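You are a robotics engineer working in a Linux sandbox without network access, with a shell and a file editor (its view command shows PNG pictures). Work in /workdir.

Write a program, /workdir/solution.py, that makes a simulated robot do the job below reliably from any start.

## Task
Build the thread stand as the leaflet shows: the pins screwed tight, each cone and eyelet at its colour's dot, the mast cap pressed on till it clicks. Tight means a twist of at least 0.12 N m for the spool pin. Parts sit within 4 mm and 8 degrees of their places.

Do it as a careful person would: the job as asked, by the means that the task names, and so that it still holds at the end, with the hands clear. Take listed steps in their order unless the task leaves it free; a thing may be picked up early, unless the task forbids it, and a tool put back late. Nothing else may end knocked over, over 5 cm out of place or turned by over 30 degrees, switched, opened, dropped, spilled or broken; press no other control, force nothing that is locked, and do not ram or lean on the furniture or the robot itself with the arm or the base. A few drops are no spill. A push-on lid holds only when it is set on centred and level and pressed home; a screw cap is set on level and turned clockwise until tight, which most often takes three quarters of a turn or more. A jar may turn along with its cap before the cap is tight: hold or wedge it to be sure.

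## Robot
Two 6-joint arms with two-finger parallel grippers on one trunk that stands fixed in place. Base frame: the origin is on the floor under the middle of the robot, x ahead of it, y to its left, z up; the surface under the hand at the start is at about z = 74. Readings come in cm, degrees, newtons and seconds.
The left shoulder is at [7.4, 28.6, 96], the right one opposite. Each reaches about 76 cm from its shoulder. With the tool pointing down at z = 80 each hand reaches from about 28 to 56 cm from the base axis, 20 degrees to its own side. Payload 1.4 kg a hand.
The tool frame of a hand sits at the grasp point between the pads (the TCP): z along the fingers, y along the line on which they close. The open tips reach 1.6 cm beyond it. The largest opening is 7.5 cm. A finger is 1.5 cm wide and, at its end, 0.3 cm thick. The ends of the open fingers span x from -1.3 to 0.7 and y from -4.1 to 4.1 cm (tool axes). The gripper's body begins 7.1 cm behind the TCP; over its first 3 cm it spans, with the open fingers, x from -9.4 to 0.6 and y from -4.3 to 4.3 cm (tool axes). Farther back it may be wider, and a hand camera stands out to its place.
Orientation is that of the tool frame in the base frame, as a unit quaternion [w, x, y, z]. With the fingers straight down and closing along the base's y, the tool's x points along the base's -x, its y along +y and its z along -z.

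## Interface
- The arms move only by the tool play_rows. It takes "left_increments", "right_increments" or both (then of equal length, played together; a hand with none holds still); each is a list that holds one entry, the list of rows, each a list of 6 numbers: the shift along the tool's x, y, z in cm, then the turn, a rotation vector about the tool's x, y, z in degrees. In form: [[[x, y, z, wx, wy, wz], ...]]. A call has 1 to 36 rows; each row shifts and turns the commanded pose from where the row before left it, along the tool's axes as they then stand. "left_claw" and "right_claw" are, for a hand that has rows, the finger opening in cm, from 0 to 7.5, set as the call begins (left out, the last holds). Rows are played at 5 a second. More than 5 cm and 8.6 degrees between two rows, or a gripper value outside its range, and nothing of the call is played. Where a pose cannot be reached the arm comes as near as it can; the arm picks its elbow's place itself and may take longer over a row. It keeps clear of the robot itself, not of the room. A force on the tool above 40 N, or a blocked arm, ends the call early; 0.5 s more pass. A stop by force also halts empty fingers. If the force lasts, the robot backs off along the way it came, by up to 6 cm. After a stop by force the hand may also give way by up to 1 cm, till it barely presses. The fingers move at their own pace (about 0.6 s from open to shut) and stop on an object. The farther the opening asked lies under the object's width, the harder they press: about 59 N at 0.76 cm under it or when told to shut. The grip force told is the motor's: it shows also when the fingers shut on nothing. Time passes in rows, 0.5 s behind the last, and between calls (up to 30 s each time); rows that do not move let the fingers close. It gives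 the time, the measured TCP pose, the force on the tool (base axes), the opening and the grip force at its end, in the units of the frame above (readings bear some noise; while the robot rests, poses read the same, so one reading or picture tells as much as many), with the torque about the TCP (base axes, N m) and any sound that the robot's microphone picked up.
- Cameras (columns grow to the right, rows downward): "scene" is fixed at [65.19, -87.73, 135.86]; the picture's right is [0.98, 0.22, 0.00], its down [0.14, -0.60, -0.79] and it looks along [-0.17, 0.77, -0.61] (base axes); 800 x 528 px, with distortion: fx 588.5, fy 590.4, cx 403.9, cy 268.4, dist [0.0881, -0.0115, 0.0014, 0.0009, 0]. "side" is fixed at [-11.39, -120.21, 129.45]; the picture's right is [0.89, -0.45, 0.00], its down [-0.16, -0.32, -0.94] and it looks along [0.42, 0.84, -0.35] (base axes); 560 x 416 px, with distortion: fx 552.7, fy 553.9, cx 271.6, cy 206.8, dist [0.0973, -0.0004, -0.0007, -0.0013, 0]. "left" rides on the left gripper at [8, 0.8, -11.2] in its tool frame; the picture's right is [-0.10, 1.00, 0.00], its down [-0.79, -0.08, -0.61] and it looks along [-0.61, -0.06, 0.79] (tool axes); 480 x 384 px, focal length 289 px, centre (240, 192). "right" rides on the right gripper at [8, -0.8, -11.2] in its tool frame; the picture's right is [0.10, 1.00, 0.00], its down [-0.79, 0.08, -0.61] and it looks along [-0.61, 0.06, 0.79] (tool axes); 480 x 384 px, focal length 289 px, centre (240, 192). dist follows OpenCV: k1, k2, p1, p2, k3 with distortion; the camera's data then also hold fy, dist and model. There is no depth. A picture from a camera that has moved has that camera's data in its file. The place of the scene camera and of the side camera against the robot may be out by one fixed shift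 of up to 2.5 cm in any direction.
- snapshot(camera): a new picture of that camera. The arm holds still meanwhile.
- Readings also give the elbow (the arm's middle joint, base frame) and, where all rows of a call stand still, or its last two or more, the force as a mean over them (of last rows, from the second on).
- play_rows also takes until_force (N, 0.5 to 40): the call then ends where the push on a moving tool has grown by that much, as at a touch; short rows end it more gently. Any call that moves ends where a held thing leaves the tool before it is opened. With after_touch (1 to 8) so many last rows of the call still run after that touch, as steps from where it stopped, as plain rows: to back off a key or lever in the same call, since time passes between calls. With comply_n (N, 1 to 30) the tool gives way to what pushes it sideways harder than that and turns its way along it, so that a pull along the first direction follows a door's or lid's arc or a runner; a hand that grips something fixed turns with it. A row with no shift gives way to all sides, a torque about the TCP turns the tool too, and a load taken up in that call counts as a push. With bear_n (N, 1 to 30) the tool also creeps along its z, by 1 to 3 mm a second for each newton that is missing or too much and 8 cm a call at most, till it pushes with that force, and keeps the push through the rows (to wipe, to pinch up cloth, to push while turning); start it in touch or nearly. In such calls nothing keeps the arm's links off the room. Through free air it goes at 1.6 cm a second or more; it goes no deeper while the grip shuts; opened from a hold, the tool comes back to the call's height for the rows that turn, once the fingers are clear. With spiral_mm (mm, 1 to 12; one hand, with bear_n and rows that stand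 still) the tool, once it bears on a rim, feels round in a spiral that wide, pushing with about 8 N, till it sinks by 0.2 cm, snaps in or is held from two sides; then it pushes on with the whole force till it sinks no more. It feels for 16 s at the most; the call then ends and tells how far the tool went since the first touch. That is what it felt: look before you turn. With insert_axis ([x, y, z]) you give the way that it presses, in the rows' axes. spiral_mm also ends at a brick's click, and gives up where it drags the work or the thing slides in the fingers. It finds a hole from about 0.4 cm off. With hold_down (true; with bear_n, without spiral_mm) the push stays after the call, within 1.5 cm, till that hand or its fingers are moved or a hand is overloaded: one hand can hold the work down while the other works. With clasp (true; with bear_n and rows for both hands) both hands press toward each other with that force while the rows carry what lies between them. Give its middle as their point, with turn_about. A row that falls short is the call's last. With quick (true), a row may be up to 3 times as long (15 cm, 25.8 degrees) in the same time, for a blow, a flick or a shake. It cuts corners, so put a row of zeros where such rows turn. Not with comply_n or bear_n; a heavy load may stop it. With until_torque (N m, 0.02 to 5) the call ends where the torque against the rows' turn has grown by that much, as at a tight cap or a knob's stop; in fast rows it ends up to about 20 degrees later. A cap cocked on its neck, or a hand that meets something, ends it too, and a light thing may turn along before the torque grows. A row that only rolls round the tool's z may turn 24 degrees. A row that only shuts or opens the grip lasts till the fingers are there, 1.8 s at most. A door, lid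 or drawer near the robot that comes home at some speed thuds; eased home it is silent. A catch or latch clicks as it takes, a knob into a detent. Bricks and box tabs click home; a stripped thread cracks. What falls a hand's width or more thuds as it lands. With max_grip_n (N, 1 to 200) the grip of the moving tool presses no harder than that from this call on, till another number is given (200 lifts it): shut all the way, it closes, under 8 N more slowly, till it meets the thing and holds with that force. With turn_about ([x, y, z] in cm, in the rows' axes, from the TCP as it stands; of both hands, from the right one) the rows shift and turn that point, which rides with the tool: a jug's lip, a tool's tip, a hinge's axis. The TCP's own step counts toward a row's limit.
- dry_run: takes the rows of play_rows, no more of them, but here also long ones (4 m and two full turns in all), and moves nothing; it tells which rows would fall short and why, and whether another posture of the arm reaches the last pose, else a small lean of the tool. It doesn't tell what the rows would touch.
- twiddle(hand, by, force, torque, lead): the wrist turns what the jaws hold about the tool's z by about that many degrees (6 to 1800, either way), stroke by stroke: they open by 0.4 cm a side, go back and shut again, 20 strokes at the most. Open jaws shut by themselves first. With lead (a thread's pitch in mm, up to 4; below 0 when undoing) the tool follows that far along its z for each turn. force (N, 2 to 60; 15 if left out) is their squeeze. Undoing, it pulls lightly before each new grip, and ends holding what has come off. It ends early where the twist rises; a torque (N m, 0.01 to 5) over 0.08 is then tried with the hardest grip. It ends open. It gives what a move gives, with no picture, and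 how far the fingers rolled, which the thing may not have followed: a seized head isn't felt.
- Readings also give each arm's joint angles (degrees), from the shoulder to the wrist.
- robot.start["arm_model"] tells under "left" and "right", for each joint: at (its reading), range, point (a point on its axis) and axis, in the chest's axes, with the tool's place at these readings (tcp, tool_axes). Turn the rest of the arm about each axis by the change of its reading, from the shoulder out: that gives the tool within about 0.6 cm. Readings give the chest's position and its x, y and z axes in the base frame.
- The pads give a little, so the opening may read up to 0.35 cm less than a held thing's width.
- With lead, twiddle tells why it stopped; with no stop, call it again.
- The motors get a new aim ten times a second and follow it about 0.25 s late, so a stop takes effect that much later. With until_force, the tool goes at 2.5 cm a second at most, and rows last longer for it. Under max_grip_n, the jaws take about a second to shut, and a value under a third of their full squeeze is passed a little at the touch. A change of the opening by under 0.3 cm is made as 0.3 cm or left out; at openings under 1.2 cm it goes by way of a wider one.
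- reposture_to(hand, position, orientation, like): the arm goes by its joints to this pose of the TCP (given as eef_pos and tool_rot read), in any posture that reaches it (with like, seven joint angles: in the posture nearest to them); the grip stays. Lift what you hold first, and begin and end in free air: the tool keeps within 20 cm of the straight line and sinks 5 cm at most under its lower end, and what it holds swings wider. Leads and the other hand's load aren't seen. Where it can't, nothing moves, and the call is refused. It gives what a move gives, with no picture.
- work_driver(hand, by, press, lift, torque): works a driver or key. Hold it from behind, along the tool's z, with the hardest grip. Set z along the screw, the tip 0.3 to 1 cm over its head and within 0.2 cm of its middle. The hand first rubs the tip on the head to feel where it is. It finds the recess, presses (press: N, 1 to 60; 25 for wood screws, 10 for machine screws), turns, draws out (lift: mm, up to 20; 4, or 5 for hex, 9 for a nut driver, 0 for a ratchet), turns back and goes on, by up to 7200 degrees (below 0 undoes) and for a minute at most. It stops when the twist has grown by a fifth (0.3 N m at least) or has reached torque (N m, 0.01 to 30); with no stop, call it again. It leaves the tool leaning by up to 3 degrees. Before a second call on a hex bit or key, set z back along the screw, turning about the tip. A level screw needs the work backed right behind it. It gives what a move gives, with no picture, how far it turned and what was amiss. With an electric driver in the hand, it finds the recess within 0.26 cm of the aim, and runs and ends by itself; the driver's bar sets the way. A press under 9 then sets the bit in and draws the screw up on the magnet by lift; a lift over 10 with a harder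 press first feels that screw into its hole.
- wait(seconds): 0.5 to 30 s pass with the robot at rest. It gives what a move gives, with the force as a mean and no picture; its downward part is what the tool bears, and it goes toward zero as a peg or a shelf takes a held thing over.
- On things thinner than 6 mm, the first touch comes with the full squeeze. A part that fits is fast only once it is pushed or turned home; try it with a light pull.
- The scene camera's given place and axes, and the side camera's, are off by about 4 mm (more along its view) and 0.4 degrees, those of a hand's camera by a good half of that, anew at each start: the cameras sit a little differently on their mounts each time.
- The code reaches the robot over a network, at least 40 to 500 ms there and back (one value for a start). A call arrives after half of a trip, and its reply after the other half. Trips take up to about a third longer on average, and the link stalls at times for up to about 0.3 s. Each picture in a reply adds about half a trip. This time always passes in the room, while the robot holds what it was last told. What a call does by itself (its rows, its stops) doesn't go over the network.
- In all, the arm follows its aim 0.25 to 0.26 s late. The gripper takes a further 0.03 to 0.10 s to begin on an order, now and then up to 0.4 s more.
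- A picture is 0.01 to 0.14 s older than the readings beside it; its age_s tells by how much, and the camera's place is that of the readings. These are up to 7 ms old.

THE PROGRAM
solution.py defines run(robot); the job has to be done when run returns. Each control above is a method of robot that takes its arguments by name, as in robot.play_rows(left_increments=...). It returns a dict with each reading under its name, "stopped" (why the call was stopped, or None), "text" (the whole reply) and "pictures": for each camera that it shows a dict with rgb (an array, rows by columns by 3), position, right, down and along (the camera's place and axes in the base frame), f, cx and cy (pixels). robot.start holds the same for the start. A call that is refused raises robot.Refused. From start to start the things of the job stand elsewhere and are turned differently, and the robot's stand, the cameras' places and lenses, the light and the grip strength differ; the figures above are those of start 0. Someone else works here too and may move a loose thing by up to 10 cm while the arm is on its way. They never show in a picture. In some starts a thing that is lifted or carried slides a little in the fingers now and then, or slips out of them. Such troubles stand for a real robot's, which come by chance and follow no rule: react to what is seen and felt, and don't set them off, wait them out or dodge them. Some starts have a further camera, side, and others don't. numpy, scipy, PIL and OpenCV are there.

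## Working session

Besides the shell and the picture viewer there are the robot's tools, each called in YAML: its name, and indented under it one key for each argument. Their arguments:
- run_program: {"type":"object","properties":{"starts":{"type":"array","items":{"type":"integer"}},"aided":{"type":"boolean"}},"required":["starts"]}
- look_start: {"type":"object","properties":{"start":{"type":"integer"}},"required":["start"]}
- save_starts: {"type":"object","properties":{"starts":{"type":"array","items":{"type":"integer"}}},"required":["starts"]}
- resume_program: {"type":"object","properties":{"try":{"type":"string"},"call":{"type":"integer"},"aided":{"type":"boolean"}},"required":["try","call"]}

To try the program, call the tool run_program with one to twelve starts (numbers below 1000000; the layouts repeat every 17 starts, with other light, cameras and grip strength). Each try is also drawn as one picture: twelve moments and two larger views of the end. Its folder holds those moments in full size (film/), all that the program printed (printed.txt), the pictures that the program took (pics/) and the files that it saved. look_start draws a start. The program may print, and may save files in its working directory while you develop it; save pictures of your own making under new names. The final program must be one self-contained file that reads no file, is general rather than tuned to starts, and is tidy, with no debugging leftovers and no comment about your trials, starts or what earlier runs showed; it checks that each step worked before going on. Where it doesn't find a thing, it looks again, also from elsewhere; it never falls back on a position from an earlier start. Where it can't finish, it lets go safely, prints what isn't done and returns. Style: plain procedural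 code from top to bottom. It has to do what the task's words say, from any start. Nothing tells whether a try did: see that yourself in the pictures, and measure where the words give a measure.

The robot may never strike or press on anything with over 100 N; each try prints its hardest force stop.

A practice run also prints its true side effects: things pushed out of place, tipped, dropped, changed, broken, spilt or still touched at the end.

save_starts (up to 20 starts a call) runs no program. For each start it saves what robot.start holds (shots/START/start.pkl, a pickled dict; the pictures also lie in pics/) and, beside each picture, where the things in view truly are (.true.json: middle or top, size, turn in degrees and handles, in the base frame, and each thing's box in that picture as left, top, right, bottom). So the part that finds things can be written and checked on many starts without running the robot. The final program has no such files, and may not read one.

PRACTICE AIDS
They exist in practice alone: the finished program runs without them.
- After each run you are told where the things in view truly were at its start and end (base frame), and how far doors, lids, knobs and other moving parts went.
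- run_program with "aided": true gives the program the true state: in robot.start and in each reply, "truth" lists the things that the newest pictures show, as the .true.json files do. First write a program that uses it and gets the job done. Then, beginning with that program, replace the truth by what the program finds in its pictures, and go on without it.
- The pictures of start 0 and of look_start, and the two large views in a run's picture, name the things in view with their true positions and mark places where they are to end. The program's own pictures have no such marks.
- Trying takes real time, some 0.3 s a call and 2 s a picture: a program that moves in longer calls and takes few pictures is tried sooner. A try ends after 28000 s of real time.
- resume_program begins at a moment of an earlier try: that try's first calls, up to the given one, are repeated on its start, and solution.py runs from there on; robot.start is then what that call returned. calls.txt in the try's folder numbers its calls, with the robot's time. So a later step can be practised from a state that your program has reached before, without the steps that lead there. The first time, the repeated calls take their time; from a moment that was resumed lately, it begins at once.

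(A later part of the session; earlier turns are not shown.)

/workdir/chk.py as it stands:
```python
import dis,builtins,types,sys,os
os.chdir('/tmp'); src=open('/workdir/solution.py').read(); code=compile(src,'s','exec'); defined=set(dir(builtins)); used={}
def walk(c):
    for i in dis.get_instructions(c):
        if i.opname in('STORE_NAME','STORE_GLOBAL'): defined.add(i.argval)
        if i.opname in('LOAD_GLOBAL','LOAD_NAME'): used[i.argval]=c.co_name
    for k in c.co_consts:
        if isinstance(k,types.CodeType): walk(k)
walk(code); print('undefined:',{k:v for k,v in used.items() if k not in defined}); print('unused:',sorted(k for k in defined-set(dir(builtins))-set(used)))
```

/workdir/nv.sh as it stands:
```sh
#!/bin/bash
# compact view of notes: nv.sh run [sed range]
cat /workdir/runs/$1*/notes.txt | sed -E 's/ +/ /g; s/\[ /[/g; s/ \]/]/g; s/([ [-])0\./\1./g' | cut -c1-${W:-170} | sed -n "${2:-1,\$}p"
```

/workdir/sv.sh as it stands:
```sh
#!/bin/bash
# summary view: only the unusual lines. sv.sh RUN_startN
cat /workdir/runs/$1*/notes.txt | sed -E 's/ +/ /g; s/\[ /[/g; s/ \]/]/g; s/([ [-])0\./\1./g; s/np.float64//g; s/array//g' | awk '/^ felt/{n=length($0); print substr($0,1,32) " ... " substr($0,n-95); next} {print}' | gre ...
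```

```bash
cd /workdir; sort -n v/mem.txt | grep -E '^[0-9]+$' | tail -1; pkill -f "sleep 120"; for s in 44 46; do echo == $s; G='^(DONE pin|INJECT|spot|aside|DROP|stroke|Trace|Runt| !!| felt)' W=135 ./sv.sh 036_start$s | head -42; done
```

```text
3457
== 44
stroke left 20.00 40 -15 -105
 !! 202.20 {'stopped': 'stopped in row 5 (left hand): the force on the tool passed its limit at 40 N (the readings are from after the '
 !! 270.00 {'stopped': 'stopped in row 9 (left hand): the force on the tool passed its limit at 40 N (the readings are from after the '
 !! 282.90 {'stopped': 'stopped in row 9 (left hand): the force on the tool passed its limit at 42 N (the readings are from after the '
 !! 297.00 {'stopped': 'stopped in row 9 (left hand): the force on the tool passed its limit at 40 N (the readings are from after the '
 !! 309.60 {'stopped': 'stopped in row 9 (left hand): the force on the tool passed its limit at 40 N (the readings are from after the '
 !! 483.90 {'stopped': 'stopped in row 3 (left hand): the held thing left the tool; the commanded pose is now the measured one', 'stopp
 !! 497.10 {'stopped': 'stopped in row 4 (left hand): the held thing left the tool; the commanded pose is now the measured one', 'stopp
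 !! 503.90 {'stopped': 'stopped in row 3 (left hand): the held thing left the tool; the commanded pose is now the measured one', 'stopp
 !! 559.40 {'stopped': 'stopped in row 2 (left hand): the held thing left the tool; the commanded pose is now the measured one', 'stopp
 !! 583.20 {'stopped': 'stopped in row 2 (left hand): the held thing left the tool; the commanded pose is now the measured one', 'stopp
 !! 625.20 {'stopped': 'stopped in row 2 (left hand): the held thing left the tool; the commanded pose is now the measured one', 'stopp
 !! 634.20 {'stopped': 'stopped in row 3 (left hand): the held thing left the tool; the commanded pose is now the measured one', 'stopp
 !! 649.10 {'stopped': 'stopped in row 4 (left hand): the held thing left the tool; the commanded pose is now the measured one', 'stopp
 !! 654.90 {'stopped': 'stopped in row 2 (left hand): the held thing left the tool; the commanded pose is now the measured one', 'stopp
 !! 663.30 {'stopped': 'stopped in row 1 (left hand): the held thing left the tool; the commanded pose is now the measured one', 'stopp
 !! 673.30 {'stopped': 'stopped in row 4 (left hand): the held thing left the tool; the commanded pose is now the measured one', 'stopp
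 !! 681.50 {'stopped': 'stopped in row 4 (left hand): the held thing left the tool; the commanded pose is now the measured one', 'stopp
 felt 3335.00 [.62 .19 -.] [8, 8 ... 9, 19, 19, 18, 20, 18, 18, 5, 15, 3, 18, 22, -1, -2] F=[-2 2 1] M=[-.07, -.18, -.02] w=0.34 g=36
DONE pin t=702.6 real=1073 (([-.22, -.04, .12]), -100.0, 0)
stroke right 20.00 105 40 -50
 felt 2170.00 [-.12 .06 .] [10,  ...  6, 6, 8, 7, 8, 10, 9, 6, 7, 7, 7, 5, 14, 7, 36, 29, 24] F=[7 2 0] M=[.13, .07, .24] w=2.07 g=33
DONE pin t=996.2 real=1377 (([-.29, -.07, .12]), 130.0, 0)
stroke right 10.00 135 20 -95
 felt 2070.00 [-.07 -.1 .01] [1, ... 7, 4, 12, 8, 9, 11, 10, 8, 6, 5, 10, 9, 7, 5, 22, 31] F=[-8 -4 1] M=[.01, -.11, .31] w=2.07 g=32
DONE pin t=1242.6 real=1649 (([-.26, -.1 , .12]), 115.0, 0)
stroke right 10.00 130 15 -100
 felt 2070.00 [.12 -.09 .01] [4, ... 4, 8, 9, 7, 10, 6, 9, 5, 4, 7, 7, 11, 5, 10, 25, 29] F=[-10 -2 0] M=[-.01, -.2, .29] w=2.11 g=36
DONE pin t=1493.7 real=1937 (([-.22, -.03, .12]), 91.0, 0)
spot holder [([50.8, 20.1, 76.2], 1.0, .52), ([51.0, 20.2, 76.1], -.3, .25), ([51.9, 21.5, 76.1], -.3, .23)]
INJECT cone
DROPPED cone [54.13 -24.33 90.] F=[2 1 0] M=[.01, .02, .02] w=0.0 g=6
spot cone [([59.0, -31.1, 76.4], -.1, .44), ([59.4, -30.6, 76.4], -.1, .31), ([57.6, -32.1, 76.4], -.1, .23)]
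INJECT cone
 !! 1862.20 {'heard': 'thud'}
DROPPED cone [60.28 -43.13 90.72] F=[2 0 1] M=[-.03, .02, .01] w=0.0 g=8
spot cone [([60.3, -43.0, 79.5], 1.0, .64), ([61.6, -45.9, 76.4], -.1, .14), ([62.5, -44.9, 76.4], -.1, .13)]
INJECT extension
 !! 1990.20 {'heard': 'thud'}
DROPPED extension [43.18 -38.14 93.64] F=[2 0 1] M=[-.01, .02, .0] w=0.0 g=46
spot extension [([38.8, -28.6, 74.7], -.0, .47), ([38.9, -28.5, 74.7], -.0, .33), ([36.1, -32.8, 80.3], 1.0, .27)]
INJECT guide
== 46
stroke right 40.00 85 50 -40
INJECT pin
 !! 246.20 {'heard': 'thud'}
DROPPED pin [44.25 9.17 89.4] F=[1 1 0] M=[-.03, .01, .01] w=0.0 g=24
spot pin [([51.3, 18.4, 74.8], -.1, .53), ([51.2, 17.6, 74.8], -.1, .24), ([52.5, 16.1, 74.8], -.1, .21)]
stroke right 40.00 85 50 -40
 !! 514.50 {'heard': 'thud'}
 !! 1143.80 {'right hand out of reach, approached as far as the arm can': 'row 7 (row 7: the arm is stretched; short by 1.1 cm and 1.0 
 felt 3333.33 [.71 1.28 .01] [3, ...  11, 6, 7, -2, 3, 7, 2, 7, 1, 6, 9, 8, 4, 4, 4, 4, 6, 6] F=[10 2 -2] M=[.0, .05, .06] w=0.0 g=21
DONE pin t=1192.1 real=1253 (([-.06, .01, .33]), -159.0, 0)
stroke right 20.00 80 60 -30
 !! 1214.80 {'stopped': 'stopped in row 3 (left hand): the held thing left the tool; the commanded pose is now the measured one', 'stop
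INJECT pin
DROPPED pin [28.84 31.15 85.91] F=[1 0 0] M=[.05, -.02, -.02] w=0.0 g=43
spot pin [([28.7, 23.8, 74.8], -.1, .65), ([28.5, 23.9, 74.8], -.1, .18), ([30.5, 28.0, 74.8], -.1, .09)]
 felt 2145.00 [-.11 .24 -.] [11, ...  9, 9, 7, 7, 8, 11, 10, 8, 8, 10, 8, 7, 6, 4, 26, 16, 30] F=[12 4 0] M=[.0, .09, .3] w=2.09 g=30
DONE pin t=1568.3 real=1619 (([-.06, .01, .12]), 178.0, 0)
stroke right 10.00 140 25 -90
 felt 2242.50 [-.02 -.06 .01] [7 ... , 9, 10, 8, 9, 8, 8, 10, 23, 10, 23, 13, 24, 7, 28, 13] F=[4 2 2] M=[.06, -.03, .13] w=2.09 g=32
DONE pin t=1855.7 real=1943 (([-.07, . , .12]), 52.0, 0)
stroke right 10.00 135 25 -95
 felt 2127.50 [.01 -.07 .01] [4, ... , 10, 1, 3, 5, 5, 10, 10, 4, 2, 7, 4, 4, 18, 26, 13, 28] F=[3 2 1] M=[.02, .07, .28] w=2.09 g=30
DONE pin t=2136.2 real=2260 (([.03, -.1 , .12]), 86.0, 0)
INJECT cone
 !! 2324.40 {'heard': 'thud'}
DROPPED cone [43.38 -24.46 90.22] F=[0 -1 -1] M=[-.01, -.01, -.03] w=0.0 g=12
spot cone [([43.4, -24.5, 79.5], 1.0, .62), ([46.2, -23.1, 76.4], -.1, .23), ([46.4, -25.5, 76.4], -.1, .22)]
INJECT cone
 !! 2438.20 {'heard': 'thud'}
DROPPED cone [58.41 -43.29 85.51] F=[0 0 0] M=[-.04, -.04, -.01] w=0.0 g=11
spot cone [([58.3, -43.2, 79.5], 1.0, .65), ([60.9, -42.0, 76.4], -.1, .22), ([61.3, -42.4, 76.4], -.1, .21)]
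INJECT tube
 !! 2583.90 {'heard': 'thud'}
DROPPED tube [33.56 -34.64 90.14] F=[-1 0 -2] M=[-.03, -.02, .01] w=0.0 g=0
spot tube [([28.4, -26.9, 74.7], .0, .21), ([35.1, -30.4, 74.7], .0, .2), ([28.5, -26.9, 74.7], .0, .19)]
spot guide [([33.8, -4.3, 74.7], 1.0, .52)]
INJECT guide
DROPPED guide [33.36 -3.53 91.64] F=[1 0 1] M=[-.01, -.02, .01] w=0.0 g=41
spot guide [([32.6, -3.7, 74.7], 1.0, .33)]
spot guide [([56.5, -8.0, 74.7], 1.0, .0)]
spot guide [([56.4, -6.5, 74.7], 1.0, .0)]
spot guide [([57.3, -10.1, 74.7], 1.0, .03)]
```

```bash
cd /workdir; ls -la --time-style=full-iso runs/036_start4[34]/notes.txt runs/036_start50/notes.txt solution.py | cut -c24-; for s in 43 44 50; do ls --time-style=full-iso -lt runs/036_start$s/*.pkl | tail -1 | cut -c24-; done; W=150 ./nv.sh 036_start44 | sed -n '1,24p'; grep -m1 ' felt' runs/036_start44/notes.txt | cut -c1-420; grep -m1 ' felt' runs/036_start46/notes.txt | cut -c1-420; W=150 ./nv.sh 036_start46 | grep -B12 -m1 ' felt' | cut -c1-140; awk '$2>195 && $2<215' runs/036_start44/calls.txt | head -12 | cut -c1-150
```

```text
t 14452 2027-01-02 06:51:00.612100223 +0000 runs/036_start43/notes.txt
t 20195 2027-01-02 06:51:55.824102552 +0000 runs/036_start44/notes.txt
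t  6620 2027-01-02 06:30:27.404048208 +0000 runs/036_start50/notes.txt
t 92154 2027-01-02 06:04:38.279982869 +0000 solution.py
t   126034 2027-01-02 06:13:52.712206442 +0000 runs/036_start43/s159.2.pkl
t   125338 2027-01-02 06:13:47.141590008 +0000 runs/036_start44/s139.7.pkl
t   120490 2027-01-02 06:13:58.981655137 +0000 runs/036_start50/s155.3.pkl
fingers [np.float32(0.97), np.float32(0.98)] sightings [.88 .97 .89 .94 .95 .93 .94 .93 .96 .96 .93 .91 .86 .9 .91 .88 .88]
left [-.24 .41 .1 2.49 .18 2.09 .24 .05 -.11 -.08 -.87] [.05 .03 .04 .09 .06 .09]
right [-.66 .45 .41 -2.73 -1.89 -2.03 .15 .05 -.1 -.17 -1.13] [.04 .06 .03 .05 .12 .07]
MAPPED 18 139.70
stroke left 20.00 40 -15 -105
move 21.77 False [37. -8. 75.] [40. -4. 74.] 60
 [34 reach_down t=155]
take pin left 1 [-.21 .02 .27 3.43 -.42] .56 .77
 down [.06 -.06 .02] F=[-5 5 1] M=[-.01, .03, -.03] w=2.4 g=0
 [35 look_in_hand t=169]
 held [-.04 -. -.04 .02 .19 .01] .32
 set [.02 .17 .1] F=[-1 2 3] M=[-.02, .1, .04] w=0.48 g=37
move 5.04 True [40. -4. 78.] [52. 2. 76.] 20
 [36 reach_down t=181]
take pin left 1 [-.2 -.01 -. . -.] .83 .43
 down [.07 -.07 .11] F=[3 -4 0] M=[.05, .07, .0] w=3.98 g=0
 [37 look_in_hand t=191]
 held [-.04 .01 .02 -.2 .2 .05] .99
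 target [.03 -.02 -.01] .89 [.03 -.02 -.01] .89
 on [.06 . .53] F=[-10 5 3] M=[.0, -.1, .05] w=2.07 g=32
 turn [-.09 .11 .56] F=[0 -1 0] M=[.11, .07, .07] w=2.07 g=32
 !! 202.20 {'stopped': 'stopped in row 5 (left hand): the force on the tool passed its limit at 40 N (the readings are from after the ', 'stopped in r
 pull [.38 .15 1.04] F=[10 -6 -10] M=[-.03, .02, .03] w=2.07 g=32
 !! 270.00 {'stopped': 'stopped in row 9 (left hand): the force on the tool passed its limit at 40 N (the readings are from after the ', 'stopped in r
 felt 3335.00 [ 0.62  0.19 -0.  ] [8, 8, 8, 8, 15, 6, 10, 9, 4, 9, 9, 8, 9, 13, 0, 10, 14, 6, 10, 12, 6, 9, 8, 3, 11, 7, 6, 6, 12, 2, 11, 8, 9, 9, 9, 7, 5, 6, 6, 6, 6, 16, 14, -1, 19, 2, 2, 20, 19, 23, 13, 20, 20, 17, 15, 19, 19, 19, 18, 20, 18, 18, 5, 15, 3, 18, 22, -1, -2] F=[-2  2  1] M=[-0.07, -0.18, -0.02] w=0.34 g=36
 felt 3333.33 [0.71 1.28 0.01] [3, 12, 8, 9, 8, 7, 1, 9, 1, 5, 8, 1, 10, 8, 7, 9, 7, 8, 8, 6, 9, 10, 5, 1, 6, 9, 6, 13, 7, 7, 12, 6, 5, 7, 9, 9, 7, 5, 7, 7, -1, 11, 4, -7, 7, 6, 3, 6, 9, 6, 3, 5, 3, 4, 5, 2, 7, 2, 6, 8, 4, 7, 11, 6, 7, -2, 3, 7, 2, 7, 1, 6, 9, 8, 4, 4, 4, 4, 6, 6] F=[10  2 -2] M=[0.0, 0.05, 0.06] w=0.0 g=21
move 7.45 True [44. 9. 78.] [59. -7. 76.] 40
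 [48 reach_down t=328]
take pin right 2 [-.41 -.32 .03 -. .] .67 .46
 down [.08 .04 .43] F=[0 1 1] M=[.0, .02, -.02] w=4.0 g=0
 [49 look_in_hand t=341]
 held [-.02 .01 . .19 .09 -.26] .85
 target [-.01 .15 .06] .79 [-.01 .15 .06] .80
 on [-.08 .07 .43] F=[0 0 8] M=[-.14, -.02, .01] w=2.09 g=31
 turn [.04 -.19 .4] F=[-10 -7 1] M=[-.02, -.01, .05] w=2.06 g=30
 pull [-.11 .24 .79] F=[-2 -3 -11] M=[-.1, -.11, .04] w=2.06 g=30
 !! 514.50 {'heard': 'thud'}
 !! 1143.80 {'right hand out of reach, approached as far as the arm can': 'row 7 (row 7: the arm is stretched; short by 1.1 cm and 1.0 degre
 felt 3333.33 [.71 1.28 .01] [3, 12, 8, 9, 8, 7, 1, 9, 1, 5, 8, 1, 10, 8, 7, 9, 7, 8, 8, 6, 9, 10, 5, 1, 6, 9, 6, 13, 7, 7, 12, 6, 5, 7, 9, 
102 195.7 s play_rows
103 196.9 s play_rows
104 200.1 s play_rows
105 202.2 s play_rows
106 203.6 s play_rows
107 204.8 s play_rows
108 207.3 s play_rows
109 208.2 s play_rows
110 208.9 s play_rows
111 209.7 s play_rows
112 211.7 s play_rows
113 213.7 s play_rows
```

```bash
cd /workdir; ls; wc -l src/*.py; cat mk.sh
```

```text
__pycache__
chk.py
dev.py
f1.py
f10.py
f2.py
f3.py
f4.py
f5.py
f6.py
f7.py
f8.py
f9.py
lay.py
lay2.py
m1.py
m2.py
mk.sh
mont.py
nv.sh
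old
ov.py
p1.py
p2.py
p3.py
p4.py
p5.py
p6.py
pics
q1.py
q10.py
q11.py
q12.py
q13.py
q14.py
q15.py
q16.py
q17.py
q18.py
q19.py
q2.py
q20.py
q21.py
q22.py
q23.py
q24.py
q25.py
q26.py
q27.py
q28.py
q29.py
q3.py
q30.py
q31.py
q4.py
q5.py
q6.py
q7.py
q8.py
q9.py
rc.sh
runs
shots
showlog.py
solution.py
src
start0
sv.sh
v
   175 src/a_kin.py
    74 src/b_move.py
   231 src/c_vis.py
   109 src/d_cal.py
   104 src/e_parts.py
   291 src/f_find.py
   207 src/g_plan.py
   566 src/h_do.py
   107 src/i_job.py
    11 src/t10.py
    13 src/t11.py
    11 src/t12.py
    14 src/t13.py
    13 src/t14.py
     5 src/t15.py
    16 src/t16.py
     6 src/t17.py
     6 src/t18.py
    28 src/t19.py
    27 src/t20.py
    17 src/t21.py
     5 src/t22.py
     8 src/t23.py
     7 src/t4.py
    32 src/t5.py
    28 src/t6.py
    22 src/t7.py
    31 src/t8.py
    19 src/t9.py
    23 src/tlib.py
    44 src/x_dev.py
  2250 total
#!/bin/bash
cat /workdir/src/[a-w]_*.py /workdir/src/x_dev.py "$@" > /workdir/solution.py; python3 -m py_compile /workdir/solution.py
python3 /workdir/chk.py
```

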